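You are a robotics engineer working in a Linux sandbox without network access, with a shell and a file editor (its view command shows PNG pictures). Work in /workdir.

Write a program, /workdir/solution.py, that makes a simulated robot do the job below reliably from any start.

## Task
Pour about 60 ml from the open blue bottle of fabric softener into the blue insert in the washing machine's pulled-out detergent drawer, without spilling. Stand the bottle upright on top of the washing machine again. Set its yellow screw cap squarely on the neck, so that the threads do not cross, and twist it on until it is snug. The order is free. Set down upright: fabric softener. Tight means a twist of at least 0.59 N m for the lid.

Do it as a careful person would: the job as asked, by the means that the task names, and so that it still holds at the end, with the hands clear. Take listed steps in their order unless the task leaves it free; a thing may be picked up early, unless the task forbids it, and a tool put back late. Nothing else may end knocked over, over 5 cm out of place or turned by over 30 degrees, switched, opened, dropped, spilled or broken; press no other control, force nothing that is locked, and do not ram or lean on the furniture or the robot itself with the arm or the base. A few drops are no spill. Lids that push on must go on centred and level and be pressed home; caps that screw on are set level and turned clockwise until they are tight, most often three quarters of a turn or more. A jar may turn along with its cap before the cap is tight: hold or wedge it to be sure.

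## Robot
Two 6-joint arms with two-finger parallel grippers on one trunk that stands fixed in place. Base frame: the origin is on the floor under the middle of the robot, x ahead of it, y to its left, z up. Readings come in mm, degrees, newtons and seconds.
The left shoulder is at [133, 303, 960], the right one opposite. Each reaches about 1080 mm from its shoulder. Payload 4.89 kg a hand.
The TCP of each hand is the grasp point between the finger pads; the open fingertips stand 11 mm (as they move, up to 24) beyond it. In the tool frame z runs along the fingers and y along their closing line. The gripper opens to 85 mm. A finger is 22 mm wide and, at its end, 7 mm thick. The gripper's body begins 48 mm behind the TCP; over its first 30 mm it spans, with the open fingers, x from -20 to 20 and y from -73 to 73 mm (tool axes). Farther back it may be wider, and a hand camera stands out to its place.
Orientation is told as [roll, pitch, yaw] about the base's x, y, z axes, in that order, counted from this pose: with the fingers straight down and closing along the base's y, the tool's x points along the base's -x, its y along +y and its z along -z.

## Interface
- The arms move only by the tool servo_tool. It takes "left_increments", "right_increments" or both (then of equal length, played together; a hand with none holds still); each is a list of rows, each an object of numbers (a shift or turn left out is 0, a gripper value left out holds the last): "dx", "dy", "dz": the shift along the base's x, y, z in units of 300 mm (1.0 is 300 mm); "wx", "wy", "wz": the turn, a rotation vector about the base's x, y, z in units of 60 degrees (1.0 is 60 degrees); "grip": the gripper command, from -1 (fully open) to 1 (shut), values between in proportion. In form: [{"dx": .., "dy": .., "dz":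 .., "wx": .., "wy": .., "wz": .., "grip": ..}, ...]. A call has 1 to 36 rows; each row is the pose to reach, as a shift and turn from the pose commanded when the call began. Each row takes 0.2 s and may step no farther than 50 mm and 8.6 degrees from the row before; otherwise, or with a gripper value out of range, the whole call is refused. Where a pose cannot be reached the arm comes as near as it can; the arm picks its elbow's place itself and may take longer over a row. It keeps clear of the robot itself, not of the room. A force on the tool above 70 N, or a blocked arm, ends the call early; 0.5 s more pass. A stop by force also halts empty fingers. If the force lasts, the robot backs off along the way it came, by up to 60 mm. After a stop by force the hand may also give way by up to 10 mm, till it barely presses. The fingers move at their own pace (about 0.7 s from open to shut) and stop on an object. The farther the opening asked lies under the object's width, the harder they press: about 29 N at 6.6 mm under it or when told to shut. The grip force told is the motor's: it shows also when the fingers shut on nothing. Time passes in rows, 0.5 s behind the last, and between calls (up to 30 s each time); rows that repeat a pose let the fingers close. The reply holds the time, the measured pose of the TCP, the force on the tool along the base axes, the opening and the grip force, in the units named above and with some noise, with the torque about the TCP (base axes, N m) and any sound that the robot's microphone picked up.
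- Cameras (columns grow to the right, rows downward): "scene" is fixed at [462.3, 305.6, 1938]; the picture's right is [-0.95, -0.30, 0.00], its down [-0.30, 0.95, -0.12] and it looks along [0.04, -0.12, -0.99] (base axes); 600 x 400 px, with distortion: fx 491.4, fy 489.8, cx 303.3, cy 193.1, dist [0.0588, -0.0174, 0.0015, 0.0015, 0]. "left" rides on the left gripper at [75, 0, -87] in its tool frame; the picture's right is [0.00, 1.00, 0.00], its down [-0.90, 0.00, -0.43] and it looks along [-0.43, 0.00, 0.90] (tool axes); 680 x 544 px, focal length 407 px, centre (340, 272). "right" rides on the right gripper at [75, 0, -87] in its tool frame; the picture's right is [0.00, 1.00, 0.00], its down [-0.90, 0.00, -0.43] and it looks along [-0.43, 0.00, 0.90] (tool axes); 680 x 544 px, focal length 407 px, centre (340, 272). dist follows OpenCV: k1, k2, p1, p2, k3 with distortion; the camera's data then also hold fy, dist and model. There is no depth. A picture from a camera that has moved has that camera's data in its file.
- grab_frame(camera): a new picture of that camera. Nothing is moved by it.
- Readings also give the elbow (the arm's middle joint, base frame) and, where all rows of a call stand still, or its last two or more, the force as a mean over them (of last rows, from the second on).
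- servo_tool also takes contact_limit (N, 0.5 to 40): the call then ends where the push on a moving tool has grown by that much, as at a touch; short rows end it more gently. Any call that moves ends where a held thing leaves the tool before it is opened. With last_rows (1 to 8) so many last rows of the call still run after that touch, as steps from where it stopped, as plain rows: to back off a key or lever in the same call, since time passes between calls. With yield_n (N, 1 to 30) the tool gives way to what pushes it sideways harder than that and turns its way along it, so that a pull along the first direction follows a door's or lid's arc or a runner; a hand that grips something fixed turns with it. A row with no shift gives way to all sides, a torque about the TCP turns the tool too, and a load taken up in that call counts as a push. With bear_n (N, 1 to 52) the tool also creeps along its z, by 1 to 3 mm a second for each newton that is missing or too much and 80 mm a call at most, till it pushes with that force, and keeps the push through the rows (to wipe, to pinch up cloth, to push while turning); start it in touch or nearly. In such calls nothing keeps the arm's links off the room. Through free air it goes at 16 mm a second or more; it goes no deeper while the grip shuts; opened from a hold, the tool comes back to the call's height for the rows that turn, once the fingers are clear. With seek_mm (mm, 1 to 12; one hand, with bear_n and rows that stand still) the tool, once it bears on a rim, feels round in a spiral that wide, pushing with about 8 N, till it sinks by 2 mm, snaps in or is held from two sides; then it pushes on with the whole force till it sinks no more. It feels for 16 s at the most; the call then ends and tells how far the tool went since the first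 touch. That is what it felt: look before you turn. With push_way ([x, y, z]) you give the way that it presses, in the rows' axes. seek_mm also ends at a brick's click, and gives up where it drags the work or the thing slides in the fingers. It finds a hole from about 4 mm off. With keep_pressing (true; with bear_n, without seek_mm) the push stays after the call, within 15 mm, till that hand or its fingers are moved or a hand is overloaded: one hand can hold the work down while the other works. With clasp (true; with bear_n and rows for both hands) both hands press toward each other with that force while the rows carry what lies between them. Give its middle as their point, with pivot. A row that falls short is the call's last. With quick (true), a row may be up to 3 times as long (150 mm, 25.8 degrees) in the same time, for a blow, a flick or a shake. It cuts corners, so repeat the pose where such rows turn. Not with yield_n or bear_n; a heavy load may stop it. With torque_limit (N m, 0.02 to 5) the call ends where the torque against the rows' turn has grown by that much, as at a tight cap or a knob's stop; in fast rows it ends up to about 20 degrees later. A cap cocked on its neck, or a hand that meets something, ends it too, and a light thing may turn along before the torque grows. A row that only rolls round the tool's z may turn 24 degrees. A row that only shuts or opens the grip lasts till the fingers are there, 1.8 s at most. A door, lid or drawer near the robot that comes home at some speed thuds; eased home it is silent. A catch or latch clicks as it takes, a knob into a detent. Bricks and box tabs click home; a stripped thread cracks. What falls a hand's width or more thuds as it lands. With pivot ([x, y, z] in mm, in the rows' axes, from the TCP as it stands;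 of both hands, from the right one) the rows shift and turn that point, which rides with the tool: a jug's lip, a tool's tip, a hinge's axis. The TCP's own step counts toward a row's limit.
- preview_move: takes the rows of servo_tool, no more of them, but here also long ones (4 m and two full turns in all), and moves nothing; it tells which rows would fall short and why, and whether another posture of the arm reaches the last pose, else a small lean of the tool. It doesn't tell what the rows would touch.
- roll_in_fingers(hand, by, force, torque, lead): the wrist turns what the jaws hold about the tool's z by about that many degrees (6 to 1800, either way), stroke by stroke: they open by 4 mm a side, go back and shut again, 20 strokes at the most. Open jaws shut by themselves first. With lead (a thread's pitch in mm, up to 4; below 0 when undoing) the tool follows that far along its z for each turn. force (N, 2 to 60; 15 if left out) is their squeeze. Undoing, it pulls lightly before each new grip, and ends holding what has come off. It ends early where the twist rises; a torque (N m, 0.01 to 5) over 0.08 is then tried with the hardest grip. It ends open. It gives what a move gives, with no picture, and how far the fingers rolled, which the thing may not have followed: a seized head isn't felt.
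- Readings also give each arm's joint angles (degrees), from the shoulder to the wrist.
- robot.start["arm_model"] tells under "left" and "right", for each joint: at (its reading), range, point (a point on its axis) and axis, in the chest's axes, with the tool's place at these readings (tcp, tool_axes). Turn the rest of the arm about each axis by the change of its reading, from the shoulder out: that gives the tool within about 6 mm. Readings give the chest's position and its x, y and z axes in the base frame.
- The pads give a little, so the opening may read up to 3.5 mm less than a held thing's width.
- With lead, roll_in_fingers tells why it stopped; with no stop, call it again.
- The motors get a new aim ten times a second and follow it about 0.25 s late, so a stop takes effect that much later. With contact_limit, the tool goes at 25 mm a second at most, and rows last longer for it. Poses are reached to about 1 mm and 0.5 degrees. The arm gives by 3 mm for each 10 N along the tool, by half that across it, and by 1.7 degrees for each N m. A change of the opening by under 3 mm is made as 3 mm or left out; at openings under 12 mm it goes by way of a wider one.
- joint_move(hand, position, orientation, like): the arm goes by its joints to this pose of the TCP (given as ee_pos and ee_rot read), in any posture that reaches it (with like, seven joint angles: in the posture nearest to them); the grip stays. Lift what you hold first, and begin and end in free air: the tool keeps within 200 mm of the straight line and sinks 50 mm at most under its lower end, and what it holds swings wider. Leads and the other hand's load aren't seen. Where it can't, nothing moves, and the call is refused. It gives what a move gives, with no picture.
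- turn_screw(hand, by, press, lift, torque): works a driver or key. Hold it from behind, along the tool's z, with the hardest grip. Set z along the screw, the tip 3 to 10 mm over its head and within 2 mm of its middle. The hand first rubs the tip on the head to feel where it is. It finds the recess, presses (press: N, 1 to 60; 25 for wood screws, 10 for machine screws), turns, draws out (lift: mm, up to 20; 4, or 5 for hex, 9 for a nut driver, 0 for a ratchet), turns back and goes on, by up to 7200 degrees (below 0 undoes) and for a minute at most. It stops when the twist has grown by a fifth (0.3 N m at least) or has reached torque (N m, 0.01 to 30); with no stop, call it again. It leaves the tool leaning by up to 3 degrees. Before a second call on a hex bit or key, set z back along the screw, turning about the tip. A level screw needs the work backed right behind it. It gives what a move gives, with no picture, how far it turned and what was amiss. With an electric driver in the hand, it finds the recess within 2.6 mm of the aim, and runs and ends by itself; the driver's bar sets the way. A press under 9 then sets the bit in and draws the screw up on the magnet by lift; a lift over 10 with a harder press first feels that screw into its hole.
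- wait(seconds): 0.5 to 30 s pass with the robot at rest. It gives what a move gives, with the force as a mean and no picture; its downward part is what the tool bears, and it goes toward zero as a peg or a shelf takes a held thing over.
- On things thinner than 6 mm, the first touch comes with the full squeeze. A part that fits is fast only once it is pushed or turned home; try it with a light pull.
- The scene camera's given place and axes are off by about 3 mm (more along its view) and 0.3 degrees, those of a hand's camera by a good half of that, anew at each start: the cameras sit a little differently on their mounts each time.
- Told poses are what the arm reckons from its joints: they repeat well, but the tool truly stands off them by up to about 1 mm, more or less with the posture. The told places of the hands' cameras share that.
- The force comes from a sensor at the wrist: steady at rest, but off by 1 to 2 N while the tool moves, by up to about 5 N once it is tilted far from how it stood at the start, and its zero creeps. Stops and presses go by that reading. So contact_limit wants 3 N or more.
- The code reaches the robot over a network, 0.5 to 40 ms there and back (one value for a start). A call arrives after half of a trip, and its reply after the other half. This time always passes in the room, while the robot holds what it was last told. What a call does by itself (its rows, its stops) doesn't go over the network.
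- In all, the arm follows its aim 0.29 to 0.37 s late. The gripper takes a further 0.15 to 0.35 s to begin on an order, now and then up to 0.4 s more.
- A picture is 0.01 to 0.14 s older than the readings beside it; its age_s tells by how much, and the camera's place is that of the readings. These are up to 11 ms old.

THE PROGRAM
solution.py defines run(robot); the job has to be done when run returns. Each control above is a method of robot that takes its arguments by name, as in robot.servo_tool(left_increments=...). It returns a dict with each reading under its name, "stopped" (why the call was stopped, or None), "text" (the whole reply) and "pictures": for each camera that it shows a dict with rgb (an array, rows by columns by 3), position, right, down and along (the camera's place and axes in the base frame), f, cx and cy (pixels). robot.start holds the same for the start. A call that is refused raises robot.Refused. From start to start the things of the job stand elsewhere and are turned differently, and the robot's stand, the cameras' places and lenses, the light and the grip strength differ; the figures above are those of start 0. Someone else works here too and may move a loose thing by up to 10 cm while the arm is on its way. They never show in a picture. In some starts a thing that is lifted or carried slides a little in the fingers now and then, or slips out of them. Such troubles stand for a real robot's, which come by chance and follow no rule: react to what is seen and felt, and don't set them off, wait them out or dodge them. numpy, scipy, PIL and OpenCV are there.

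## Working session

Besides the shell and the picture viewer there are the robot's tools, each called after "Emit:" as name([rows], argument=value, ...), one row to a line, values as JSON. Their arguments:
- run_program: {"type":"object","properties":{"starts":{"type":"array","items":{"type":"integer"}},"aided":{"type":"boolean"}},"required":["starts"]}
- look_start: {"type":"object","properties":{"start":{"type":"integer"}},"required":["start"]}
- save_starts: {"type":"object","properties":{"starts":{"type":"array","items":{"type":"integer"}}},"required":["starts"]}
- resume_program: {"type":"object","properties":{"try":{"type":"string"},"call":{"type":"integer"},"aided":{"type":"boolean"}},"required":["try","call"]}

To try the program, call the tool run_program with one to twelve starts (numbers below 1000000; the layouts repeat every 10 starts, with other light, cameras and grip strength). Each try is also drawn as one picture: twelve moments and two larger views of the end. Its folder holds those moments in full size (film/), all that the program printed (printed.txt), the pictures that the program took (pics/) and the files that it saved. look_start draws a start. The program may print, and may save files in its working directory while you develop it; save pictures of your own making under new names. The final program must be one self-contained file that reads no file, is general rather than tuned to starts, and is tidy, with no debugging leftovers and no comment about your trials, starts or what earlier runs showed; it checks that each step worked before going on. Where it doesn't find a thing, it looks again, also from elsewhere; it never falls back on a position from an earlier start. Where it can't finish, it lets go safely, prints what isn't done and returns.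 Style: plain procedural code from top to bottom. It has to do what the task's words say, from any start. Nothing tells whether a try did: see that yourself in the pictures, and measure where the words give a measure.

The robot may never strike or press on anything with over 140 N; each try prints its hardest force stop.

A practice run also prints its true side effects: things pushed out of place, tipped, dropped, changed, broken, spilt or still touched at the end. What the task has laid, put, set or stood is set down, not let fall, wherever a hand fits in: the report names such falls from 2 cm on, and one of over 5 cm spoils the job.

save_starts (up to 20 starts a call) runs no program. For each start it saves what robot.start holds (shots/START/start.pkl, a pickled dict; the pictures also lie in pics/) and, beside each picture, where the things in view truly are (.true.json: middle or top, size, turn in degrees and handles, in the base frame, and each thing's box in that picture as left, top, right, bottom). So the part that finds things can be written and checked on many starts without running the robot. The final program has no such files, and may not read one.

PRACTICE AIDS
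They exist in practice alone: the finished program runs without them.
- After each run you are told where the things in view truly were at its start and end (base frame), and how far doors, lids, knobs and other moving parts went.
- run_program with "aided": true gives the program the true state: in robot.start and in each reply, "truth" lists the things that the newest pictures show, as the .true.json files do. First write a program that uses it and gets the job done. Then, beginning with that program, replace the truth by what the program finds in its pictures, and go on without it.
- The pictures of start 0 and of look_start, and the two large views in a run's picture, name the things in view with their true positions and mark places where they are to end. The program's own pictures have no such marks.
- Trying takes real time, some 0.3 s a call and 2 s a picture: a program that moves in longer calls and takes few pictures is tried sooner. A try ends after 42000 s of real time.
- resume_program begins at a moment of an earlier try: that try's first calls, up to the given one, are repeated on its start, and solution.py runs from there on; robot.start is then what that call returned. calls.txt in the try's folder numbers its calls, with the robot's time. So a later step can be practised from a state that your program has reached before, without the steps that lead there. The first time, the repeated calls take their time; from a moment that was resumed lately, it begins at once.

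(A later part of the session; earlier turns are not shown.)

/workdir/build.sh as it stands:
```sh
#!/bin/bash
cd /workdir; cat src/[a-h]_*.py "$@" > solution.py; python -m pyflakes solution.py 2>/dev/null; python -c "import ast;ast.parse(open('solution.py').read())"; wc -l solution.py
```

```bash
cd /workdir; cat src/e_*.py src/f_*.py
```

```text
# ---------------------------------------------------------------- finding the things

def find_machine(w):
    """Find the insert and from it the machine, looking again with the hands elsewhere while that fails."""
    pictures = w.robot.start['pictures']
    for x, y, yaw in ((330, 200, 0), (300, 330, 30), (430, 170, -25), (None, None, None)):
        inserts = [sighting for picture in pictures.values() for sighting in sightings(w, picture, 'insert')]
        for _, insert in sorted(inserts, key=lambda sighting: -sighting[0]):
            score, machine = machine_from(pictures['scene'], insert)
            if score > .62:
                w.machine, w.things['insert'] = machine, insert
                return list(pictures.values())
        if x is None:
            raise Trouble('cannot find the drawer with the insert')
        for hand in sorted(HANDS, key=lambda hand: tool_of(w, hand)[1, 3] * mirror(hand)[1], reverse=True):
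            side = -mirror(hand)[1]
            go_straight(w, hand, from_above([x, side * y, 1280], side * yaw), step=40., contact_limit=15)
        pictures = dict(zip(('scene', *HANDS), look(w, 'scene', *HANDS)))


def hover(w, hands, spot, things):
    """Bring the first of the hands that can get there to APPROACH short of a grip at the spot from above."""
    for hand, lean in [(hand, lean) for hand in hands for lean in LEANS]:
        for avoid in (body_of(w, other(hand)), busy_arm(w, hand)):
            for grip in grips_from_above(w, hand, spot, things, avoid, (lean,)):
                travel(w, hand, backed(grip, APPROACH), without(w))
                return hand, grip
    return None, None


def find(w, name, hands):
    """Look for a thing on the top, with a hand's camera from one place after another while it does not show."""
    pictures = look(w, 'scene', *hands)
    for x, y in ((150, 150), (400, 150), (400, 330), (150, 330), (280, 0), (None, None)):
        seen = best_sighting(w, pictures, name, .55)
        if seen is not None:
            w.things[name] = seen
            return True
        if x is None:
            return False
        hand, _ = hover(w, hands, place(w.machine, [[x, y, TOP + RIM + 20]])[0], without(w))
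        pictures = look(w, 'scene', hand) if hand else []


def survey(w):
    """Find the machine and what stands on it. The soap is only an obstacle, so a rough place will do for it."""
    pictures = find_machine(w) if w.machine is None else look(w, 'scene', *HANDS)
    for name in ('bottle', 'cap', 'soap'):
        seen = best_sighting(w, pictures, name, .55)
        if seen is None and name not in w.things and not find(w, name, HANDS):
            seen = best_sighting(w, pictures, name)
        if seen is not None:
            w.things[name] = seen
        if name not in w.things and name != 'soap':
            raise Trouble(f'cannot find the {name} on the machine')


def has_stayed(w, hand, name, limit):
    """Look at a thing from close by, note where it is, and tell whether that is still where it was."""
    seen = best_sighting(w, look(w, hand), name, .55)
    if seen is None:
        return False
    stayed, w.things[name] = distance(seen, w.things[name]) < limit, seen
    return stayed


def close_in(w, hands, name):
    """Bring a hand over the cap or the bottle's neck and see exactly where it is. Returns the hand and a grip."""
    for _ in range(5):
        before = w.things[name]
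        hand, grip = hover(w, hands, before[:3, 3] + NECK * UP * (name == 'bottle'), without(w, name))
        if hand is None:
            raise Trouble(f'cannot reach the {name}')
        if has_stayed(w, hand, name, 25):
            return hand, pose(w.things[name][:3, 3] - before[:3, 3]) @ grip
        if w.things[name] is before and not find(w, name, [hand]):
            break
    raise Trouble(f'cannot find the {name} on the machine')


# ---------------------------------------------------------------- handling from above

def grip_from_above(w, hand, name, grip):
    """Go down to a thing and grip it. Returns False, with the hand drawn back, if it is not as it was any more."""
    go_straight(w, hand, backed(grip, 55))
    before = w.things[name]
    width = 42.5 if name == 'bottle' else 2 * CAP_HALF if abs(grip[:3, 1] @ before[:3, 2]) > .7 else 49.5
    if has_stayed(w, hand, name, 8) and w.things[name][:3, 2] @ before[:3, 2] > .97:
        go_straight(w, hand, pose(w.things[name][:3, 3] - before[:3, 3]) @ grip, contact_limit=12)
        if abs(set_grip(w, hand, SHUT) - width) < 3.5:
            w.things[name] = pose(w.things[name][:3, 3], before[:3, :3])
            w.grip, w.lifted[hand] = np.linalg.inv(w.things[name]) @ tool_of(w, hand), name
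            return True
        set_grip(w, hand, OPEN)
    go_straight(w, hand, backed(grip, APPROACH))
    return False


def move_over_top(w, name, moves):
    """Make the first clear one of the moves (hand, grip, target), with the thing gripped from above and barely lifted."""
    for hand, grip, target in moves:
        inside = np.linalg.inv(w.things[name]) @ grip
        load, end = load_of(HULLS[name], inside, 3), target @ inside
        path = route(raised(grip, HOP), raised(end, HOP), backed(end, APPROACH), step=25.)
        joints, room = room_at(w, hand, 1, path, without(w, name), load, busy_arm(w, hand))
        if np.abs(np.diff(joints, axis=0)).max() < 40 and room.min() >= 0:
            break
    else:
        raise Trouble(f'found no better place for the {name}')
    travel(w, hand, backed(grip, APPROACH), without(w))
    make_way(w, other(hand), swept(hand, joints, load))
    if grip_from_above(w, hand, name, grip):
        start, end = tool_of(w, hand), target @ w.grip
        follow(w, hand, route(start, raised(start, HOP), raised(end, HOP), step=25.))
        touch_down(w, hand, end[2, 3])
        w.things[name] = target
        withdraw(w, hand)


# ---------------------------------------------------------------- the bottle

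def either_way(bottle):
    """The two poses that the oval bottle shows alike."""
    return np.array([bottle, bottle @ standing(0, 0, 180, 0)])


def take_bottle(w):
    """Grip the standing bottle from the side, after moving it by its neck if the holder cannot get at it as it is."""
    pour = w.pour
    holder, capper = pour.holder, other(pour.holder)
    for _ in range(7):
        hand, grip = close_in(w, (capper, holder), 'bottle')
        bottles = either_way(w.things['bottle'])
        bottles = [b for b, room in zip(bottles, station_room(w, pour, bottles)) if room > -12 and leads_to_pour(w, pour, b)]
        if not bottles:
            here = w.things['bottle']
            move_over_top(w, 'bottle', ((hand, grip, target) for station in stations(w, pour, here[:3, 3])
                                        for target in sorted(either_way(station), key=lambda b: -b[:3, 0] @ here[:3, 0])))
            continue
        travel(w, holder, backed(bottles[0] @ SIDE_GRIP, APPROACH), without(w), pour.wrist)
        if distance(tool_of(w, capper), backed(grip, APPROACH)) > 40:
            close_in(w, [capper], 'bottle')
        for back in (75, 0):
            has_stayed(w, capper, 'bottle', 8) or find(w, 'bottle', [capper])
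            bottle = max(either_way(w.things['bottle']), key=lambda b: b[:3, 0] @ bottles[0][:3, 0])
            if distance(bottle, bottles[0]) > 10 or np.linalg.norm(difference(bottle, bottles[0])[1]) > 10:
                break
            go_straight(w, holder, backed(bottle @ SIDE_GRIP, back), step=15.)
        else:
            if grip_bottle(w):
                return
        withdraw(w, holder)
    raise Trouble('cannot get a grip on the bottle')


def grip_bottle(w):
    """Shut the holder's fingers on the standing bottle and tell whether they have it across its flat sides."""
    holder = w.pour.holder
    w.tare = load_on(w)
    gap = set_grip(w, holder, SHUT)
    tool = tool_of(w, holder)
    w.things['bottle'] = standing(*place(tool, [[0, 0, -SIDE_GRIP[0, 3]]])[0, :2], yaw_of(tool[:, 2:]))
    w.hold = np.linalg.inv(w.things['bottle']) @ tool
    return 55 < gap < 69


def carry_bottle(w, goal):
    holder = w.pour.holder
    tool, w.lifted[holder] = tool_of(w, holder), 'bottle'
    lowest = (tool @ np.linalg.inv(w.hold))[2, 3]
    if lowest < TOP + CARRY - 5:
        go_straight(w, holder, raised(tool, TOP + CARRY - lowest), step=10.)
    travel(w, holder, goal @ w.hold, without(w, 'bottle'), w.pour.wrist, load_of(BOTTLE_HULL, w.hold, 10), step=22.)


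def stand_bottle(w):
    """Bring the bottle in the holder's grip upright, set it down toward the middle of the top and let it settle."""
    holder = w.pour.holder
    if tilt_of(w) > 10:
        tilt_to(w, 0)
    station = next(stations(w, w.pour, place(w.machine, [[290, 240, TOP]])[0]), None)
    if station is None:
        raise Trouble('found no free place for the bottle')
    carry_bottle(w, raised(station, CARRY))
    touch_down(w, holder, (station @ w.hold)[2, 3])
    w.things['bottle'] = station
    set_grip(w, holder, OPEN)


def steady_bottle(w):
    """Grip the bottle again where it was set down."""
    go_straight(w, w.pour.holder, w.things['bottle'] @ SIDE_GRIP, step=10.)
    if not grip_bottle(w):
        raise Trouble('the bottle is not where it was set down')


# ---------------------------------------------------------------- pouring

ML = 0.0098             # the weight of a millilitre
SENSOR = 0.138          # m from the wrist's force sensor to the TCP
SHORTFALL = 8.          # ml that may be missing from the dose
TILT_STEP = 0.5         # the smallest step that the wrist follows surely
BURST = 18.             # ml that such a step lets out of the level bottle,
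STREAM = 10.            # at about so many ml/s
TAIL = 5.               # ml that still drip while the bottle is tilted back


def load_on(w):
    """What the level holder bears, in ml. It is told by the torque at the wrist, which drifts less than the force."""
    holder = w.pour.holder
    along = tool_of(w, holder)[:3, 2]
    torque = w.reply[holder + '_torque'] + np.cross(SENSOR * along, w.reply[holder + '_contact_force'])
    return torque @ np.cross(UP, along) / (SENSOR - SIDE_GRIP[0, 3] / 1000) / ML


def weigh(w, count):
    """The holder's mean load over a number of small moves, each of which leaves the sensor with another error."""
    loads = []
    for _ in range(count):
        tool = tool_of(w, w.pour.holder)
        follow(w, w.pour.holder, [raised(tool, 5), tool, tool, tool])
        loads.append(load_on(w))
    return np.mean(loads)


def tilt_of(w):
    return tip_of(tool_of(w, w.pour.holder) @ np.linalg.inv(w.hold))


def tilt_to(w, tilt, pace=4.):
    """Tilt the bottle by at most pace degrees a row, with its lip kept over the aim."""
    now = tilt_of(w)
    tilts = now + (tilt - now) * eased(abs(tilt - now) / pace)
    follow(w, w.pour.holder, [pouring_pose(w.pour, t) @ w.hold for t in tilts])


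def roll_through(w, tilts):
    """Change the bottle's tilt by these amounts, one a row, with the wrist's roll alone."""
    tool = tool_of(w, w.pour.holder)
    follow(w, w.pour.holder, [tool @ pose([0, 0, 0], turn(UP, -w.pour.side * tilt)) for tilt in tilts])


def go_watch(w):
    """Take the capper to where its camera sees the insert, or at least out of the way of the pour."""
    capper = other(w.pour.holder)
    for watch in watch_poses(w, w.pour)[:12]:
        way = way_to(w, capper, watch, without(w), 1, body_of(w, w.pour.holder))
        if way is not None:
            return go_along(w, capper, way)
    make_way(w, capper, pour_sweep(w.pour))


def aim_at_insert(w):
    """Aim for where the insert shows now."""
    for camera in (other(w.pour.holder), 'scene'):
        seen = best_sighting(w, look(w, camera), 'insert')
        if seen is not None:
            w.things['insert'] = seen
            if np.linalg.norm(pouring_aim(w) - w.pour.aim) > 20:
                raise Trouble('the insert is not where it was')
            w.pour.aim = pouring_aim(w)
            return
    raise Trouble('cannot see the insert')


def check_hold(w):
    """See how the bottle sits in the fingers now, in case it has slid."""
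    def slid(numbers):
        return pose(SIDE_GRIP[:3, 3] + [numbers[0], 0, numbers[1]], turn([0, 1, 0], numbers[2])) @ pose(-SIDE_GRIP[:3, 3])

    tool = tool_of(w, w.pour.holder)
    for camera in (other(w.pour.holder), 'scene'):
        bottle = held_thing_in(*look(w, camera), 'bottle', tool @ np.linalg.inv(w.hold), slid)
        if bottle is not None:
            w.hold = np.linalg.inv(bottle) @ tool
            return
    raise Trouble('cannot see the bottle in the hand')


def has_slid(w):
    """The bottle is tapered, so the fingers' gap changes when it slides."""
    return abs(w.reply[w.pour.holder + '_finger_gap'] - w.gap) > 1


def follow_stream(w, full):
    """Keep still and count what leaves, until the stream has broken off or has to be cut. Returns its rate.

    At rest the force follows the stream closely, but misses its beginning, which has to be guessed.
    The fall of the load below full tells the whole amount, but coarsely. The two are blended.
    """
    before, readings, rate = w.poured, [], 0.
    while len(readings) < 5 or rate > 3 and len(readings) < 20:
        roll_through(w, [0])
        readings.append((w.reply['time_s'], w.reply[w.pour.holder + '_mean force'][2] / ML, full - load_on(w)))
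        times, forces, lost = np.array(readings).T
        rates = np.diff(forces) / np.diff(times)
        flowed = forces[-1] - forces[0] + rates[0] if len(rates) and rates.max() > 3 else 0.
        if has_slid(w):
            w.poured = before + max(flowed, 0)
            return 0.
        w.poured = (before + flowed + np.mean(lost - forces) + forces[-1]) / 2
        rate = rates[-1] if len(rates) else 0.
        if rate > STREAM and DOSE - TAIL - w.poured < 1.3 * rate:
            return rate
    return 0.


def trickle(w, full):
    """Let the liquid out step by step, the last of it by time, and tilt back. Returns the tilt that was reached."""
    rate = follow_stream(w, full)
    for _ in range(14):
        if rate or has_slid(w) or DOSE - TAIL - w.poured < BURST:
            break
        roll_through(w, [TILT_STEP])
        rate = follow_stream(w, full)
    seconds = 0. if has_slid(w) else np.clip((DOSE - TAIL - w.poured) / max(rate, STREAM), 0, 2)
    rows = [0] * int(max(seconds - .3, 0) / .2) if rate else [TILT_STEP] * round(seconds / .2)
    reached = tilt_of(w) + max(rows, default=0)
    w.poured += seconds * max(rate, STREAM) + TAIL
    roll_through(w, rows + [-2, -4, -6])
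    return reached


def pour_into_insert(w):
    """Pour what is missing from the dose, weigh how much that was, and top up while it is too little."""
    carry_bottle(w, pouring_pose(w.pour, 0))
    w.things['bottle'] = pouring_pose(w.pour, 0)
    go_watch(w)
    tilt = min(88.5 - (weigh(w, 3) - w.tare - 430) / 55, 92)      # a fuller bottle runs over sooner
    safe = tilt - 20
    for _ in range(6):
        tilt_to(w, safe)
        w.gap = w.reply[w.pour.holder + '_finger_gap']
        aim_at_insert(w)
        check_hold(w)
        tilt_to(w, safe)
        full = weigh(w, 12) + w.poured
        if has_slid(w):
            continue
        tilt_to(w, tilt, 2.5)
        tilt = trickle(w, full)
        tilt_to(w, safe)
        weighed = full - weigh(w, 12)
        if has_slid(w):
            tilt -= 1
        else:
            w.poured = weighed
        if w.poured > DOSE - SHORTFALL:
            return
    raise Trouble('too little comes out of the bottle')
```

```bash
cd /workdir; cat src/g_*.py src/h_*.py; cat dev/mock.py dev/trace.py dev/nopour.py
```

```text
# ---------------------------------------------------------------- the cap

def cap_in_hand(w, picture):
    """See where the cap sits in the capper's fingers and return its pose."""
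    capper = other(w.pour.holder)
    tool = tool_of(w, capper)
    cap = held_thing_in(picture, 'cap', tool @ np.linalg.inv(w.grip), pose)
    if cap is None or not is_holding(w, capper):
        raise Trouble('the cap is not in the hand')
    w.grip = np.linalg.inv(cap) @ tool
    return cap


def ready_cap(w, hands):
    """Right and shift the cap until the capper can take it from straight above. Returns that grip."""
    for _ in range(9):
        hand, grip = close_in(w, hands, 'cap')
        if hand != w.pour.holder and grip[2, 2] < -.99 and tip_of(w.things['cap']) < 45:
            return grip
        move_over_top(w, 'cap', cap_moves(w, hands))
    raise Trouble('cannot stand the cap upright within reach')


def take_cap(w):
    capper = other(w.pour.holder)
    for _ in range(4):
        grip = ready_cap(w, [capper])
        if grip_from_above(w, capper, 'cap', grip):
            go_straight(w, capper, backed(grip, APPROACH))
            return cap_in_hand(w, *look(w, capper))
    raise Trouble('cannot get a grip on the cap')


def bring_cap(w):
    """Carry the held cap to just above and beside the neck, so that the hand's camera sees both. Returns the pose."""
    capper, holder, things = other(w.pour.holder), body_of(w, w.pour.holder), without(w, 'cap')
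    load, rim = load_of(CAP_HULL, w.grip, 10), w.things['bottle'][:3, 3] + RIM * UP
    for grip in grips_from_above(w, capper, rim, without(w, 'bottle', 'cap'), holder):
        beside = grip @ pose([-35, 0, SHORT - w.grip[2, 3] - CAP_HALF - 35])
        way = way_to(w, capper, beside, things, 1, holder, load, 30.)
        if way is not None:
            go_along(w, capper, way)
            return beside
    raise Trouble('found no way to bring the cap over the neck')


def seat_cap(w, beside, seek):
    """Lower the held cap over the neck, level and centred, and tell whether it has sunk down to the thread."""
    capper = other(w.pour.holder)
    picture, = look(w, capper)
    cap, bottle = cap_in_hand(w, picture), best_sighting(w, [picture], 'bottle')
    mouths = [mouth_in(picture, guess) for guess in (w.things['bottle'], bottle) if guess is not None]
    mouth = next((mouth for mouth in mouths if mouth is not None), None)
    if mouth is None and bottle is None:
        raise Trouble('cannot see the bottle under the cap')
    rim = bottle[:3, 3] + RIM * UP if mouth is None else mouth + (RIM - MOUTH) * UP
    over = pose(rim + (CAP_HALF + 6) * UP - cap[:3, 3]) @ pose(tool_of(w, capper)[:3, 3], beside[:3, :3])
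    follow(w, capper, route(tool_of(w, capper), raised(over, 15), over, step=10.))
    go_straight(w, capper, over)
    for options in ({}, {'seek_mm': seek}):
        servo(w, capper, [{}] * 18, bear_n=8, **options)
        if cap_in_hand(w, *look(w, capper))[2, 3] < rim[2] - CAP_SEAT + 9:
            w.capped = True
            del w.lifted[capper]
            return True
    return False


def tighten_cap(w):
    """Screw the seated cap down. Tell whether it ran freely at first, as on a true thread, and bears a twist now."""
    capper, rolled = other(w.pour.holder), 0.
    slip = SHORT - w.grip[2, 3]
    if abs(slip) > 6:
        set_grip(w, capper, OPEN)
        go_straight(w, capper, raised(tool_of(w, capper), slip), step=10.)
        w.grip = raised(w.grip, slip)
    for _ in range(2):
        w.reply = w.robot.roll_in_fingers(hand=capper, by=540, force=25, torque=TWIST, lead=3)
        rolled += w.reply['fingers rolled']
        if w.reply['stopped']:
            break
    if abs(set_grip(w, capper, SHUT) - 49) > 4:
        w.capped = False
        raise Trouble('the cap has come off the neck')
    if rolled < 150:
        return False
    slack = w.reply[capper + '_torque'][2]
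    for _ in range(20):
        servo(w, capper, [{'wz': -.5 / 60}] * 3)
        if w.reply[capper + '_torque'][2] - slack > TWIST - .1:
            return True
    return False


def close_bottle(w):
    """Fit the cap on the bottle that the holder steadies. If it does not take, lift it off and fit it again."""
    capper = other(w.pour.holder)
    take_cap(w)
    beside = bring_cap(w)
    for seek in (4, 6, 8, 10):
        if seat_cap(w, beside, seek):
            if tighten_cap(w):
                return
            w.reply = w.robot.roll_in_fingers(hand=capper, by=-720, force=25, lead=-3)
            set_grip(w, capper, SHUT)
        tool = tool_of(w, capper)
        go_straight(w, capper, raised(tool, beside[2, 3] - tool[2, 3]), step=10., contact_limit=10)
        w.capped, w.lifted[capper] = False, 'cap'
        go_straight(w, capper, beside)
    raise Trouble('the cap does not take the thread')


# ---------------------------------------------------------------- the job

def put_back(w, hand):
    """Set down what a hand has lifted: the holder's bottle on a station, any other thing where it came from."""
    name = w.lifted[hand]
    if abs(tool_of(w, hand)[2, 2]) < .5:
        return stand_bottle(w)
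    home = w.things[name] @ w.grip
    travel(w, hand, raised(home, HOP), without(w, name), load=load_of(HULLS[name], w.grip, 3), step=25.)
    touch_down(w, hand, home[2, 3])


def let_go(w):
    """Set down what is held and take the hands clear, the upper one first. What cannot be set down stays held."""
    for hand in sorted(HANDS, key=lambda hand: tool_of(w, hand)[2, 2]):
        try:
            if hand in w.lifted and is_holding(w, hand):
                put_back(w, hand)
            w.lifted.pop(hand, None)
            tcp = tool_of(w, hand)[:3, 3]
            if any(np.linalg.norm(place(w.things[name], hull) - tcp, axis=1).min() < 70
                   for name, hull in HULLS.items() if name in w.things):
                withdraw(w, hand)
            else:
                set_grip(w, hand, OPEN)
        except (Trouble, w.robot.Refused) as trouble:
            print(f'The {hand} hand could not let go: {trouble}.')


def stands_closed(w):
    """Whether the bottle stands where it was left, with the cap on its neck."""
    expected = raised(w.things['bottle'], RIM - CAP_SEAT)
    for camera in (other(w.pour.holder), 'scene'):
        cap = held_thing_in(*look(w, camera), 'cap', expected, lambda n: standing(*n, 0))
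        if cap is not None and distance(cap, expected) < 20:
            return True
    return False


def run(robot):
    w = SimpleNamespace(robot=robot, reply=robot.start, machine=None, things={}, lifted={}, poured=0., capped=False)
    tight = False
    for _ in range(5):
        try:
            survey(w)
            if w.poured <= DOSE - SHORTFALL:
                w.pour = choose_pour(w)
                take_bottle(w)
                pour_into_insert(w)
                stand_bottle(w)
                steady_bottle(w)
            else:
                ready_cap(w, (other(w.pour.holder), w.pour.holder))
                take_bottle(w)
            close_bottle(w)
            tight = True
        except (Trouble, robot.Refused) as trouble:
            print(f'A step failed: {trouble}.')
        let_go(w)
        if w.capped or w.lifted:
            break
    if w.poured <= DOSE - SHORTFALL:
        print(f'Not done: only about {max(w.poured, 0):.0f} of {DOSE:.0f} ml are in the insert.')
    if w.lifted:
        print(f'Not done: the {" and the ".join(w.lifted.values())} could not be set down.')
    if not tight:
        print('Not done: the cap is not screwed on tight.')
    elif not stands_closed(w):
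        print('Not done: the closed bottle does not show standing where it was left.')
    else:
        print(f'Done: about {w.poured:.0f} ml poured, and the bottle stands closed on the machine.')
import sys,glob,time,json,pickle,traceback; sys.path.insert(0,'dev')
import numpy as np
G={}
exec(''.join(open(f).read() for f in sorted(glob.glob('src/[a-h]_*.py'))),G); globals().update({k:v for k,v in G.items() if not k.startswith('__')})
from t2 import things
np.set_printoptions(precision=0,suppress=True,linewidth=200)
import os; DROPS=int(os.environ.get('DROPS',0))
class Mock:
    class Refused(Exception): pass
    def __init__(s,machine,T,tools,rng,shove=None):
        s.M=machine; s.T=T; s.tool=tools; s.wrist=dict(left=1,right=1); s.gap=dict(left=85.,right=85.); s.held=dict(left=None,right=None); s.t=0; s.rng=rng
        s.worst=(1e9,''); s.log=[]; s.torque=0; s.shove=shove; s.drop=DROPS; s.ml=rng.uniform(330,480); s.poured=0; s.looks=0; s.start=s.reply(); s.start['pictures']={c:c for c in ('scene','left','right')}
    def reply(s,stopped=None,**k):
        r=dict(stopped=stopped,text='',time_s=s.t,**k)
        for h in HANDS:
            r[h+'_ee_pos']=s.tool[h][:3,3].tolist(); r[h+'_ee_rot']=Rotation.from_matrix(s.tool[h][:3,:3]@np.diag([-1.,1,-1])).as_euler('xyz',degrees=True).tolist()
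            r[h+'_joint angles']=np.insert(joints_for(h,s.tool[h],s.wrist[h])[0],2,0).tolist(); r[h+'_finger_gap']=s.gap[h]; r[h+'_grasp_force']=30 if s.held[h] else 0
            wt=(s.ml*.0098+.6) if s.held[h] and s.held[h][0]=='bottle' and place(s.T['bottle'],BOTTLE_HULL)[:,2].min()>TOP+.5 or s.T['bottle'][2,2]<.9 and s.held[h] else 0
            r[h+'_mean force']=r[h+'_contact_force']=[0,0,-wt]; r[h+'_torque']=np.cross(.01*s.tool[h][:3,2],[0,0,-wt])+[0,0,s.torque]
        return r
    def check(s,h,q,tag):
        w=SimpleNamespace(machine=s.M); c,r=arm_spheres(h,q)
        near={n:f for n,f in s.T.items() if n in BULK and not(s.held[h] and s.held[h][0]==n) and (n!='cap' or np.linalg.norm(f[:3,3]-s.tool[h][:3,3])>60) and np.linalg.norm((f[:3,3]-c[0,-1]/2-c[0,-2]/2)[:2])>(75 if n=='bottle' else 45) and f[2,2]>.99 and abs(f[2,3]-TOP)<30}
        load=load_of(BOTTLE_HULL if s.held[h][0]=='bottle' else CAP_HULL,s.held[h][1],0) if s.held[h] else ()
        o=other(h); g=min(room_round(w,h,q,near,load)[0],sphere_gap((c,r),arm_spheres(o,joints_for(o,s.tool[o],s.wrist[o])))[0])
        if g<s.worst[0]: s.worst=(round(float(g),1),h,tag,s.tool[h][:3,3].round(),round(s.t))
    def put(s,h,T):
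        s.tool[h]=T
        if s.held[h]: s.T[s.held[h][0]]=T@np.linalg.inv(s.held[h][1])
        if s.shove and not any(s.held.values()) or s.shove and s.shove=='cap' and not s.held[h]:
            f=s.T[s.shove]
            if np.linalg.norm((T[:3,3]-f[:3,3])[:2])<s.rng.uniform(30,200):
                for _ in range(50):
                    n=pose(np.r_[s.rng.uniform(-70,70,2),0])@f@standing(0,0,s.rng.uniform(-40,40),0); u,v=(np.linalg.inv(s.M)@n)[:2,3]
                    if 60<u<520 and 60<v<420 and all(distance(n,o)>120 for k,o in s.T.items() if k!=s.shove): s.T[s.shove]=n; break
                s.shove=None
    def flow(s,dt):
        tilt=np.degrees(np.arccos(np.clip(s.T['bottle'][2,2],-1,1))); over=s.ml-(450-(tilt-90)*45) if tilt>60 else 0
        d=max(0,over)*(1-np.exp(-dt*.6)); s.ml-=d; s.poured+=d; s.t+=dt
    def servo_tool(s,left_increments=None,right_increments=None,contact_limit=None,bear_n=None,seek_mm=None,pivot=None,**k):
        h='left' if left_increments else 'right'; rows=left_increments or right_increments; assert 1<=len(rows)<=36
        T0=s.tool[h]; prev=T0; s.flow(.5)
        for i,r in enumerate(rows):
            R=turn(np.array([r.get(k,0) for k in('wx','wy','wz')]),60); pv=np.zeros(3) if pivot is None else np.array(pivot)
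            T=pose(T0[:3,3]+pv-R@pv+300*np.array([r.get(k,0) for k in('dx','dy','dz')]),R@T0[:3,:3]); a,b=difference(prev,T); prev=T; s.flow(.2)
            if np.linalg.norm(a)>50 or np.linalg.norm(b)>8.6: raise s.Refused('row too long %s %s'%(a,b))
            q=joints_for(h,T,s.wrist[h])
            if np.isnan(q).any(): s.log.append('unreachable'); return s.reply()
            low=place(T@np.linalg.inv(s.held[h][1]),HULLS[s.held[h][0]] if s.held[h][0]=='bottle' else LOOKS['cap'][4])[:,2].min() if s.held[h] else 9999
            if contact_limit and low<TOP:
                s.put(h,raised(T,TOP-low)); return s.reply('touch')
            if s.drop and s.held[h] and s.held[h][0]=='cap' and low>TOP+60 and s.rng.random()<.15:
                s.drop-=1; s.put(h,T); s.held[h]=None; s.gap[h]=5.
                for _ in range(200):
                    n=resting(*(T[:2,3]+s.rng.normal(0,80,2)),s.rng.uniform(0,360),s.rng.choice([0,90,90,90,180])); u,v=(np.linalg.inv(s.M)@n)[:2,3]
                    if 25<u<620 and 25<v<470 and np.hypot(*(n-s.T['soap'])[:2,3])>54 and np.hypot(*((np.linalg.inv(s.T['bottle'])@n)[:2,3]/[80,56]))>1: break
                s.T['cap']=n; s.log.append('DROP u%.0f v%.0f tip%.0f soap%.0f bot%.0f'%(u,v,tip_of(n),np.hypot(*(n-s.T['soap'])[:2,3]),np.hypot(*(n-s.T['bottle'])[:2,3]))); return s.reply('left the tool')
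            s.put(h,T); s.check(h,q,'servo')
            if s.held[h] and s.held[h][0]=='cap' and getattr(s,'tight',0) and i==0: s.torque+=.2
            if 'grip' in r:
                s.t+=1.5
                if r['grip']<0:
                    if s.held[h] and s.held[h][0]=='bottle' and s.T['bottle'][2,3]<TOP+10: s.T['bottle'][2,3]=TOP
                    s.held[h]=None; s.gap[h]=85.
                elif not s.held[h]:
                    s.gap[h]=0
                    for n,z,g in(('cap',0,36 if abs(T[:3,1]@s.T['cap'][:3,2])>.7 else 49.5),('bottle',244,42.5),('bottle',110,61.5)):
                        if np.linalg.norm(s.T[n][:3,3]+z*UP-T[:3,3]-10*T[:3,2])<12: s.held[h]=(n,np.linalg.inv(s.T[n])@T); s.gap[h]=g; break
        if bear_n and s.held[h]: s.put(h,raised(s.tool[h],TOP+RIM-CAP_SEAT-s.T['cap'][2,3])); return s.reply('seated' if seek_mm else None)
        return s.reply()
    def joint_move(s,hand,position,orientation,like):
        q0=joints_for(hand,s.tool[hand],s.wrist[hand])[0]; s.wrist[hand]=np.sign(like[5]); s.t+=4; s.log.append('flip '+hand)
        s.put(hand,pose(position,Rotation.from_euler('xyz',orientation,degrees=True).as_matrix()@np.diag([-1.,1,-1])))
        for q in np.linspace(q0,np.delete(like,2),20): s.check(hand,q[None],'joint')
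        return s.reply()
    def wait(s,seconds): s.flow(seconds+.5); return s.reply()
    def grab_frame(s,camera): s.looks+=1; return dict(pictures={camera:camera})
    def roll_in_fingers(s,hand,**k): s.t+=45; s.tight=1; s.held[hand]=None; s.gap[hand]=74; return s.reply('the twist at the wrist rose to the torque asked for',**{'fingers rolled':270})
def play(label,M,T,tools,seed=0,shove=None,verbose=False):
    rng=np.random.default_rng(seed); m=Mock(M,T,tools,rng,shove); W={}
    def sight(w,p,name):
        W['w']=w
        if name=='cap' and m.T['cap'][2,3]>TOP+30: return []
        return [(.9,pose(np.r_[rng.normal(0,4 if p=='scene' else .7,2),0])@m.T[name])]
    G['sightings']=sight; G['machine_from']=lambda p,i:(.9,M@standing(*rng.normal([0,6],4),0,0))
    G['mouth_in']=lambda p,b: m.T['bottle'][:3,3]+MOUTH*UP; G['held_thing_in']=lambda p,n,e,f: max(either_way(m.T[n]),key=lambda b:b[:3,0]@e[:3,0]) if n=='bottle' else pose(m.T[n][:3,3],e[:3,:3])
    for n in ('move_over_top','make_way'):
        if n+'_0' not in G: G[n+'_0']=G[n]
    def mot(w,name,*a):
        G['move_over_top_0'](w,name,*a); m.log.append(name[0]+('%.0f'%tip_of(m.T[name]) if name=='cap' else ''))
    G['move_over_top']=mot
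    G['print']=(lambda *a:m.log.append(' '.join(map(str,a)))) 
    t0=time.time()
    try: G['run'](m); err=''
    except Exception as e: err='EXC '+repr(e)+' @ '+' > '.join(f.name for f in traceback.extract_tb(e.__traceback__)[1:])
    p=getattr(W['w'],'pour',None); b=np.linalg.inv(M)@m.T['bottle']
    print(label,'t %.0f cpu %.0f looks %d'%(m.t,time.time()-t0,m.looks),(p.holder,round(p.yaw),p.side,p.wrist,round(p.heights[-1])) if p else None,'station',b[:2,3],round(yaw_of(b)),'ml %.0f'%m.poured,'worst',m.worst,[l.replace(' poured, and the bottle stands closed on the machine.','') for l in m.log if not l.startswith(('flip','A step failed: left the'))],err,flush=True)
def real(s):
    st=pickle.load(open(f'shots/{s}/start.pkl','rb')); TT=things(s); P=st['pictures']; w=SimpleNamespace(machine=None,things={},reply=st)
    tt=TT['washing machine top']; w.machine=standing(*tt['top'][:2],tt['yaw']+90,0)@pose([-293,-238,0])
    for name in ('insert','bottle','cap','soap'): w.things[name]=max([v for c in P for v in sightings(w,P[c],name)],key=lambda v:v[0])[1]
    return w.machine,w.things,{h:tool_of(w,h) for h in HANDS}
STANDS=[(-247,-72,0),(-297,-72,0),(-347,-72,0),(-397,-72,0),(-447,-72,0),(-347,-172,0),(-250,-270,45),(-197,-222,45),(-150,-290,45),(100,-420,90),(200,-470,90),(300,-420,90)]
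def fake(k):
    rng=np.random.default_rng(k); st=STANDS[k%len(STANDS)]; M=np.linalg.inv(standing(*st,0))
    while True:
        T=dict(insert=M@standing(107,rng.uniform(-80,-33),0,741),bottle=M@standing(rng.uniform(100,330),rng.uniform(55,360),rng.uniform(0,180)),cap=M@resting(453,148),soap=M@standing(rng.uniform(320,530),rng.uniform(230,410)))
        if distance(T['bottle'],T['soap'])>130 and distance(T['cap'],T['soap'])>85 and distance(T['cap'],T['bottle'])>130: break
    return st,M,T,dict(left=from_above([380,rng.uniform(250,420) if st[2]==0 else 200,1280],0),right=from_above([385,-40 if st[2]==0 else -160,1230],0))
if __name__=='__main__':
    mode=sys.argv[1]; ks=range(int(sys.argv[2]),int(sys.argv[3]))
    for k in ks:
        if mode=='real': play(k,*real(k%20),seed=k,shove=[None,None,'bottle','cap'][k//10%4])
        else: st,*a=fake(k); play((k,st),*a,seed=k,shove=[None,'bottle','cap'][k//12%3])


# ======== development tracing (not part of the final program)
import functools, time as _time
np.set_printoptions(precision=1, suppress=True, linewidth=220)
_W = {}
def _fmt(v):
    if isinstance(v, np.ndarray) and v.shape == (4, 4): return '<%s yaw %.0f>' % (v[:3, 3], yaw_of(v))
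    if isinstance(v, tuple): return '(' + ', '.join(map(_fmt, v)) + ')'
    if isinstance(v, SimpleNamespace): return '%s yaw %.0f side %d wrist %d aim %s lip %.0f' % (v.holder, v.yaw, v.side, v.wrist, v.aim[:2], v.heights[-1])
    if isinstance(v, list): return '[%d]' % len(v)
    if isinstance(v, (float, np.floating)): return '%.3f' % v
    return str(v)
def _truth():
    return ' '.join('%s%s/%s/%s' % (t['name'][:3], t['centre'], t.get('yaw'), t.get('tilt')) for t in _W.get('truth', []) if t['name'] in ('lid', 'fabric softener'))
def _trace(name, extra=None):
    f = globals()[name]
    @functools.wraps(f)
    def g(*a, **k):
        if a and isinstance(a[0], SimpleNamespace) and hasattr(a[0], 'reply'): _W['w'] = a[0]
        w = _W['w']
        try:
            r = f(*a, **k)
        except Exception as e:
            print('%6.1f %s FAILED %r' % (w.reply['time_s'], name, e)); raise
        print('%6.1f %s %s -> %s %s' % (w.reply['time_s'], name, [x for x in a if isinstance(x, str)] or '', _fmt(r), extra(w, a) if extra else ''))
        return r
    globals()[name] = g
_look = look
def look(w, *cameras):
    out = []
    for c in cameras:
        r = w.robot.grab_frame(camera=c); _W['truth'] = r.get('truth', []); out.append(r['pictures'][c])
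    return out
_servo = servo
def servo(w, hand, rows, **o):
    r = _servo(w, hand, rows, **o)
    if r or 'bear_n' in o or 'sound' in w.reply['text'] or 'heard' in w.reply['text']:
        print('%6.1f   servo %s %s p %s F %s gap %s | %s' % (w.reply['time_s'], hand, o, w.reply[hand + '_ee_pos'], w.reply.get(hand + '_mean force', w.reply[hand + '_contact_force']), w.reply[hand + '_finger_gap'], ' / '.join(l[:110] for l in w.reply['text'].split('\n') if not l.startswith(('left_', 'right_', 'time', 'chest')) and 'joints allow' not in l)))
    return r
_fit = fit_outline
def fit_outline(*a):
    r = _fit(*a); _W['share'] = r[1]; return r
_trace('survey', lambda w, a: {k: _fmt(v) for k, v in w.things.items()})
_trace('has_stayed', lambda w, a: _fmt(w.things[a[2]]) + ' share %.2f ' % _W.get('share', 0) + _truth())
_trace('check_hold', lambda w, a: 'share %.2f lip error %s' % (_W['share'], place(SIDE_GRIP @ np.linalg.inv(w.hold), [[0, 0, RIM]])[0] - [0, 0, RIM]) + _truth())
_trace('aim_at_insert', lambda w, a: _fmt(w.things['insert']) + ' share %.2f' % _W['share'])
_trace('cap_in_hand', lambda w, a: 'share %.2f ' % _W['share'] + _truth())
_trace('set_grip', lambda w, a: w.reply[a[1] + '_grasp_force'] if a[2] > 0 else '')
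_trace('tighten_cap', lambda w, a: (w.reply['left_torque'], w.reply['right_torque'], w.reply[other(w.pour.holder) + '_ee_pos']))
_trace('follow_stream', lambda w, a: 'tilt %.2f poured %.1f' % (tilt_of(w), w.poured))
_trace('trickle', lambda w, a: 'poured %.1f' % w.poured)
_trace('weigh', lambda w, a: 'tilt %.1f tare %.0f gap %.1f' % (tilt_of(w), w.tare, w.reply[w.pour.holder + '_finger_gap']))
_trace('seat_cap', lambda w, a: 'mouth ' + _fmt(_W.get('mouth')))
_mouth = mouth_in
def mouth_in(*a):
    r = _mouth(*a); _W['mouth'] = r if r is not None else _W.get('mouth'); return r
for _n in ('choose_pour', 'find', 'move_over_top', 'take_bottle', 'stand_bottle', 'take_cap', 'put_back'): _trace(_n)


def pour_into_insert(w):
    carry_bottle(w, pouring_pose(w.pour, 0))
    w.things['bottle'] = pouring_pose(w.pour, 0)
    go_watch(w)
    tilt = min(88.5 - (weigh(w, 3) - w.tare - 430) / 55, 92)
    safe = min(tilt - 20, 68)
    tilt_to(w, safe)
    w.gap = w.reply[w.pour.holder + '_finger_gap']
    aim_at_insert(w)
    check_hold(w)
    tilt_to(w, safe)
    weigh(w, 4)
    w.poured = 60.
```

```bash
cd /workdir; ./build.sh dev/trace.py dev/nopour.py; DROPS=1 timeout 550 python dev/mock.py real 2 7 2>&1 | cut -c1-600
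```

```text
1439 solution.py
2 t 374 cpu 15 looks 45 ('right', 30, 1, -1, 868) station [253. 163.] 30 ml 60 worst (-8.5, 'left', 'servo', array([ 823.,  241., 1039.]), 163) ['A step failed: found no better place for the cap.', 'c0', 'DROP u423 v79 tip0 soap158 bot189', 'A step failed: found no better place for the cap.', 'A step failed: found no better place for the cap.', 'c0', 'Done: about 60 ml'] 
3 t 200 cpu 6 looks 25 ('right', 30, 1, -1, 868) station [249. 195.] -150 ml 59 worst (-0.0, 'right', 'servo', array([638., 260., 960.]), 138) ['b', 'DROP u514 v164 tip90 soap171 bot267', 'A step failed: found no better place for the cap.', 'A step failed: found no better place for the cap.', 'A step failed: found no better place for the cap.', 'A step failed: found no better place for the cap.', 'Not done: the cap is not screwed on tight.'] 
4 t 378 cpu 9 looks 29 ('right', 30, 1, -1, 868) station [251. 192.] -150 ml 85 worst (-3.3, 'left', 'servo', array([ 877.,  192., 1009.]), 206) ['b', 'DROP u419 v195 tip180 soap172 bot168', 'c90', 'c90', 'c0', 'Done: about 85 ml'] 
5 t 331 cpu 9 looks 27 ('right', 45, 1, -1, 868) station [247. 201.] 45 ml 69 worst (-5.1, 'right', 'servo', array([587., 265., 985.]), 115) ['b', 'DROP u431 v224 tip90 soap152 bot185', 'c90', 'c0', 'Done: about 69 ml'] 
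6 t 475 cpu 13 looks 47 ('right', 30, 1, -1, 868) station [256. 199.] 30 ml 60 worst (-10.8, 'right', 'servo', array([ 572., -127.,  876.]), 80) ['b', 'DROP u592 v133 tip90 soap217 bot342', 'c90', 'c90', 'c90', 'c90', 'c90', 'c90', 'c90', 'c90', 'c90', 'A step failed: cannot stand the cap upright within reach.', 'c90', 'c0', 'Done: about 60 ml'] 
```

Emit:
run_program(starts=[4,5], aided=true)

```text
start 4: the program ran to its end; ended at 69 s after 26 calls; force stops 0; side effects: dose cup was pushed out of place; fabric softener is still touched; picture: runs/019_start4/film.png
truly, at the start (base frame, mm): fabric softener middle [527.0, 337.0, 981.0], turned 127.0 degrees; detergent insert middle [504.0, -8.0, 766.0], turned 0.0 degrees; washing machine top top [690.0, 310.0, 850.0], turned -90.0 degrees
truly, at the end (base frame, mm): fabric softener middle [547.0, 65.0, 912.0], turned 33.0 degrees; detergent insert middle [528.0, 14.0, 788.0], turned -8.0 degrees; washing machine top top [690.0, 310.0, 850.0], turned -90.0 degrees; washing machine programme dial middle [683.0, 68.0, 779.0], turned to 0.0 degrees (shut 0.0, open 300.0); washing machine detergent drawer middle [504.0, -14.0, 763.0], slid to 150.1 (shut 0.0, open 170.0); gall soap bottle cap middle [722.0, 410.0, 1019.0], turned -90.0 degrees; lid middle [850.0, 220.0, 868.0], turned -90.0 degrees; gall soap bottle middle [722.0, 410.0, 938.0], turned -90.0 degrees; washing machine start key middle [878.0, 77.0, 775.0], slid to -0.0 (shut 0.0, open 2.0); washing machine power key middle [933.0, 77.0, 775.0], slid to -0.0 (shut 0.0, open 2.0)
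truly, parts that move: washing machine programme dial turns from 0 (shut) to 300 (open) degrees: 0 at the start, 0 to 0 on the way, 0 at the end; washing machine detergent drawer slides from 0 (shut) to 170 (open) mm: 170 at the start, 150.1 to 170 on the way, 150.1 at the end; washing machine start key slides from 0 (shut) to 2 (open) mm: -0 at the start, -0 to -0 on the way, -0 at the end; washing machine power key slides from 0 (shut) to 2 (open) mm: -0 at the start, -0 to -0 on the way, -0 at the end
   0.0 survey  -> None {'insert': '<[502.5  -1.9 741. ] yaw 93>', 'bottle': '<[524.9 344.2 850. ] yaw 129>', 'cap': '<[848.7 228.3 868. ] yaw 0>', 'soap': '<[722.4 412.1 850. ] yaw 8>'}
   0.0 choose_pour  -> right yaw 45 side 1 wrist -1 aim [502.5  -1.9] lip 868 
   7.6 has_stayed ['left', 'bottle'] -> True <[526.  337.7 850. ] yaw -50> share 1.00 fab[527.0, 337.0, 981.0]/127.0/0
  10.4 has_stayed ['left', 'bottle'] -> True <[525.8 337.6 850. ] yaw -50> share 0.94 fab[527.0, 337.0, 981.0]/127.0/0 lid[850.0, 220.0, 868.0]/-90.0/0
  15.4 set_grip ['left'] -> 42.000 31.5
  26.7   servo left {'contact_limit': 4} p [525.5, 319.2, 1104.3] F [0.5, 0.5, -2.7] gap 42.0 | stopped in row 16 (left hand): the force on the tool changed by as much as was asked; the commanded pose now l
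  28.2 set_grip ['left'] -> 85.200 
  30.5 move_over_top ['bottle'] -> None 
  34.7 has_stayed ['left', 'bottle'] -> True <[524.7 319.1 850. ] yaw 40> share 1.00 fab[526.0, 318.0, 981.0]/42.0/0
  45.6 has_stayed ['left', 'bottle'] -> True <[524.8 319.  850. ] yaw 40> share 0.97 fab[526.0, 318.0, 981.0]/42.0/0 lid[850.0, 220.0, 868.0]/-90.0/0
  47.5 has_stayed ['left', 'bottle'] -> True <[525.8 318.7 850. ] yaw 42> share 0.88 fab[526.0, 318.0, 981.0]/42.0/0 lid[850.0, 220.0, 868.0]/-90.0/0
  52.0 set_grip ['right'] -> 61.600 31.2
  52.0 take_bottle  -> None 
A step failed: the right hand fell short of its goal.
  64.6 set_grip ['left'] -> 85.200 
  68.9   servo right {} p [548.1, 93.7, 979.6] F [-3.7, -2.3, 2.8] gap 56.0 | stopped in row 11 (right hand): the held thing left the tool; the commanded pose is now the measured one
  68.9 stand_bottle FAILED Trouble('stopped in row 11 (right hand): the held thing left the tool; the commanded pose is now the measured one')
  68.9 put_back FAILED Trouble('stopped in row 11 (right hand): the held thing left the tool; the commanded pose is now the measured one')
The right hand could not let go: stopped in row 11 (right hand): the held thing left the tool; the commanded pose is now the measured one.
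Not done: only about 0 of 60 ml are in the insert.
Not done: the bottle could not be set down.
Not done: the cap is not screwed on tight.

start 5: the program ran to its end; ended at 157 s after 64 calls; force stops 0; side effects: none; picture: runs/019_start5/film.png
truly, at the start (base frame, mm): fabric softener middle [571.0, 129.0, 981.0], turned 14.0 degrees; detergent insert middle [454.0, -8.0, 766.0], turned 0.0 degrees; washing machine top top [640.0, 310.0, 850.0], turned -90.0 degrees; gall soap bottle cap middle [674.0, 410.0, 1019.0], turned -90.0 degrees
truly, at the end (base frame, mm): fabric softener middle [563.0, 277.0, 981.0], turned 41.0 degrees; detergent insert middle [454.0, -8.0, 766.0], turned 0.0 degrees; washing machine top top [640.0, 310.0, 850.0], turned -90.0 degrees; lid middle [563.0, 277.0, 1099.0], turned 12.0 degrees; washing machine programme dial middle [633.0, 69.0, 779.0], turned to 0.0 degrees (shut 0.0, open 300.0); gall soap bottle cap middle [674.0, 410.0, 1019.0], turned -90.0 degrees; washing machine detergent drawer middle [454.0, -33.0, 763.0], slid to 170.0 (shut 0.0, open 170.0); gall soap bottle middle [674.0, 410.0, 938.0], turned -90.0 degrees
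truly, parts that move: washing machine detergent drawer slides from 0 (shut) to 170 (open) mm: 170 at the start, 170 to 170 on the way, 170 at the end; washing machine programme dial turns from 0 (shut) to 300 (open) degrees: 0 at the start, 0 to 0 on the way, 0 at the end; washing machine start key slides from 0 (shut) to 2 (open) mm: -0 at the start, -0 to -0 on the way, -0 at the end; washing machine power key slides from 0 (shut) to 2 (open) mm: -0 at the start, -0 to -0 on the way, -0 at the end; washing machine door turns from 0 (shut) to 125 (open) degrees: 0 at the start, 0 to 0 on the way, 0 at the end; tumble dryer programme dial turns from 0 (shut) to 210 (open) degrees: 0 at the start, 0 to 0 on the way, 0 at the end
', 'cap': '<[801.  217.8 868. ] yaw 0>', 'soap': '<[675.8 409.4 850. ] yaw -7>'}
   0.0 choose_pour  -> right yaw 45 side 1 wrist -1 aim [454.8 -12.9] lip 868 
   7.6 has_stayed ['left', 'bottle'] -> True <[568.7 127.  850. ] yaw 14> share 0.97 fab[571.0, 129.0, 981.0]/14.0/0 lid[800.0, 220.0, 868.0]/-90.0/0
  19.2 has_stayed ['left', 'bottle'] -> True <[569. 127. 850.] yaw -166> share 0.97 fab[571.0, 129.0, 981.0]/14.0/0 lid[800.0, 220.0, 868.0]/-90.0/0
  21.0 has_stayed ['left', 'bottle'] -> True <[569.8 126.5 850. ] yaw 15> share 1.00 fab[571.0, 129.0, 981.0]/14.0/0 lid[800.0, 220.0, 868.0]/-90.0/0
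  25.3 set_grip ['right'] -> 61.200 35.0
  25.3 take_bottle  -> None 
  40.3 weigh  -> 293.148 tilt 0.1 tare -103 gap 60.8
  46.3 aim_at_insert  -> None <[452.3 -10.  741. ] yaw 92> share 0.97
  46.3 check_hold  -> None share 0.78 lip error [ 2.1 -0.3  4.9]fab[546.0, -103.0, 908.0]/45.0/67 lid[800.0, 220.0, 868.0]/-90.0/0
  52.8 weigh  -> 284.020 tilt 68.3 tare -103 gap 59.2
  73.1   servo right {'contact_limit': 4} p [553.5, 266.1, 951.5] F [-0.2, 3.6, -3.3] gap 58.9 | stopped in row 22 (right hand): the force on the tool changed by as much as was asked; the commanded pose now 
  74.5 set_grip ['right'] -> 85.100 
  74.5 stand_bottle  -> None 
  77.5 set_grip ['right'] -> 61.200 34.8
  88.7 has_stayed ['left', 'cap'] -> True <[800.1 219.  868. ] yaw 0> share 0.47 fab[565.0, 277.0, 982.0]/39.0/1 lid[800.0, 220.0, 868.0]/-90.0/0
  90.3 has_stayed ['left', 'cap'] -> True <[800.1 219.2 868. ] yaw 0> share 0.62 fab[565.0, 277.0, 982.0]/39.0/1 lid[800.0, 220.0, 868.0]/-90.0/0
  95.2 set_grip ['left'] -> 49.700 35.9
  97.4 cap_in_hand  -> <[800.5 218.7 995.1] yaw 0> share 0.75 fab[565.0, 277.0, 982.0]/39.0/1 lid[800.0, 220.0, 993.0]/-90.0/0
  97.4 take_cap  -> <[800.5 218.7 995.1] yaw 0> 
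 101.0 cap_in_hand  -> <[ 598.3  273.8 1163.3] yaw 0> share 1.00 fab[565.0, 277.0, 982.0]/40.0/1 lid[597.0, 275.0, 1164.0]/-89.0/1
 108.5   servo left {'bear_n': 8} p [566.0, 274.8, 1112.2] F [-0.48, 0.42, 2.54] gap 49.7 | 
 108.5 cap_in_hand  -> <[ 567.   274.5 1101.1] yaw 0> share 1.00 fab[565.0, 276.0, 982.0]/40.0/1 lid[566.0, 275.0, 1102.0]/-90.0/1
 108.5 seat_cap  -> True mouth [ 567.3  274.4 1087. ]
 139.1 set_grip ['left'] -> 49.700 35.4
 149.9 tighten_cap  -> True ([0.08, -0.04, 0.71], [-0.2, -0.37, -1.12], [566.1, 274.9, 1111.1])
 151.3 set_grip ['left'] -> 85.100 
 154.9 set_grip ['right'] -> 85.100 
Done: about 60 ml poured, and the bottle stands closed on the machine.
```

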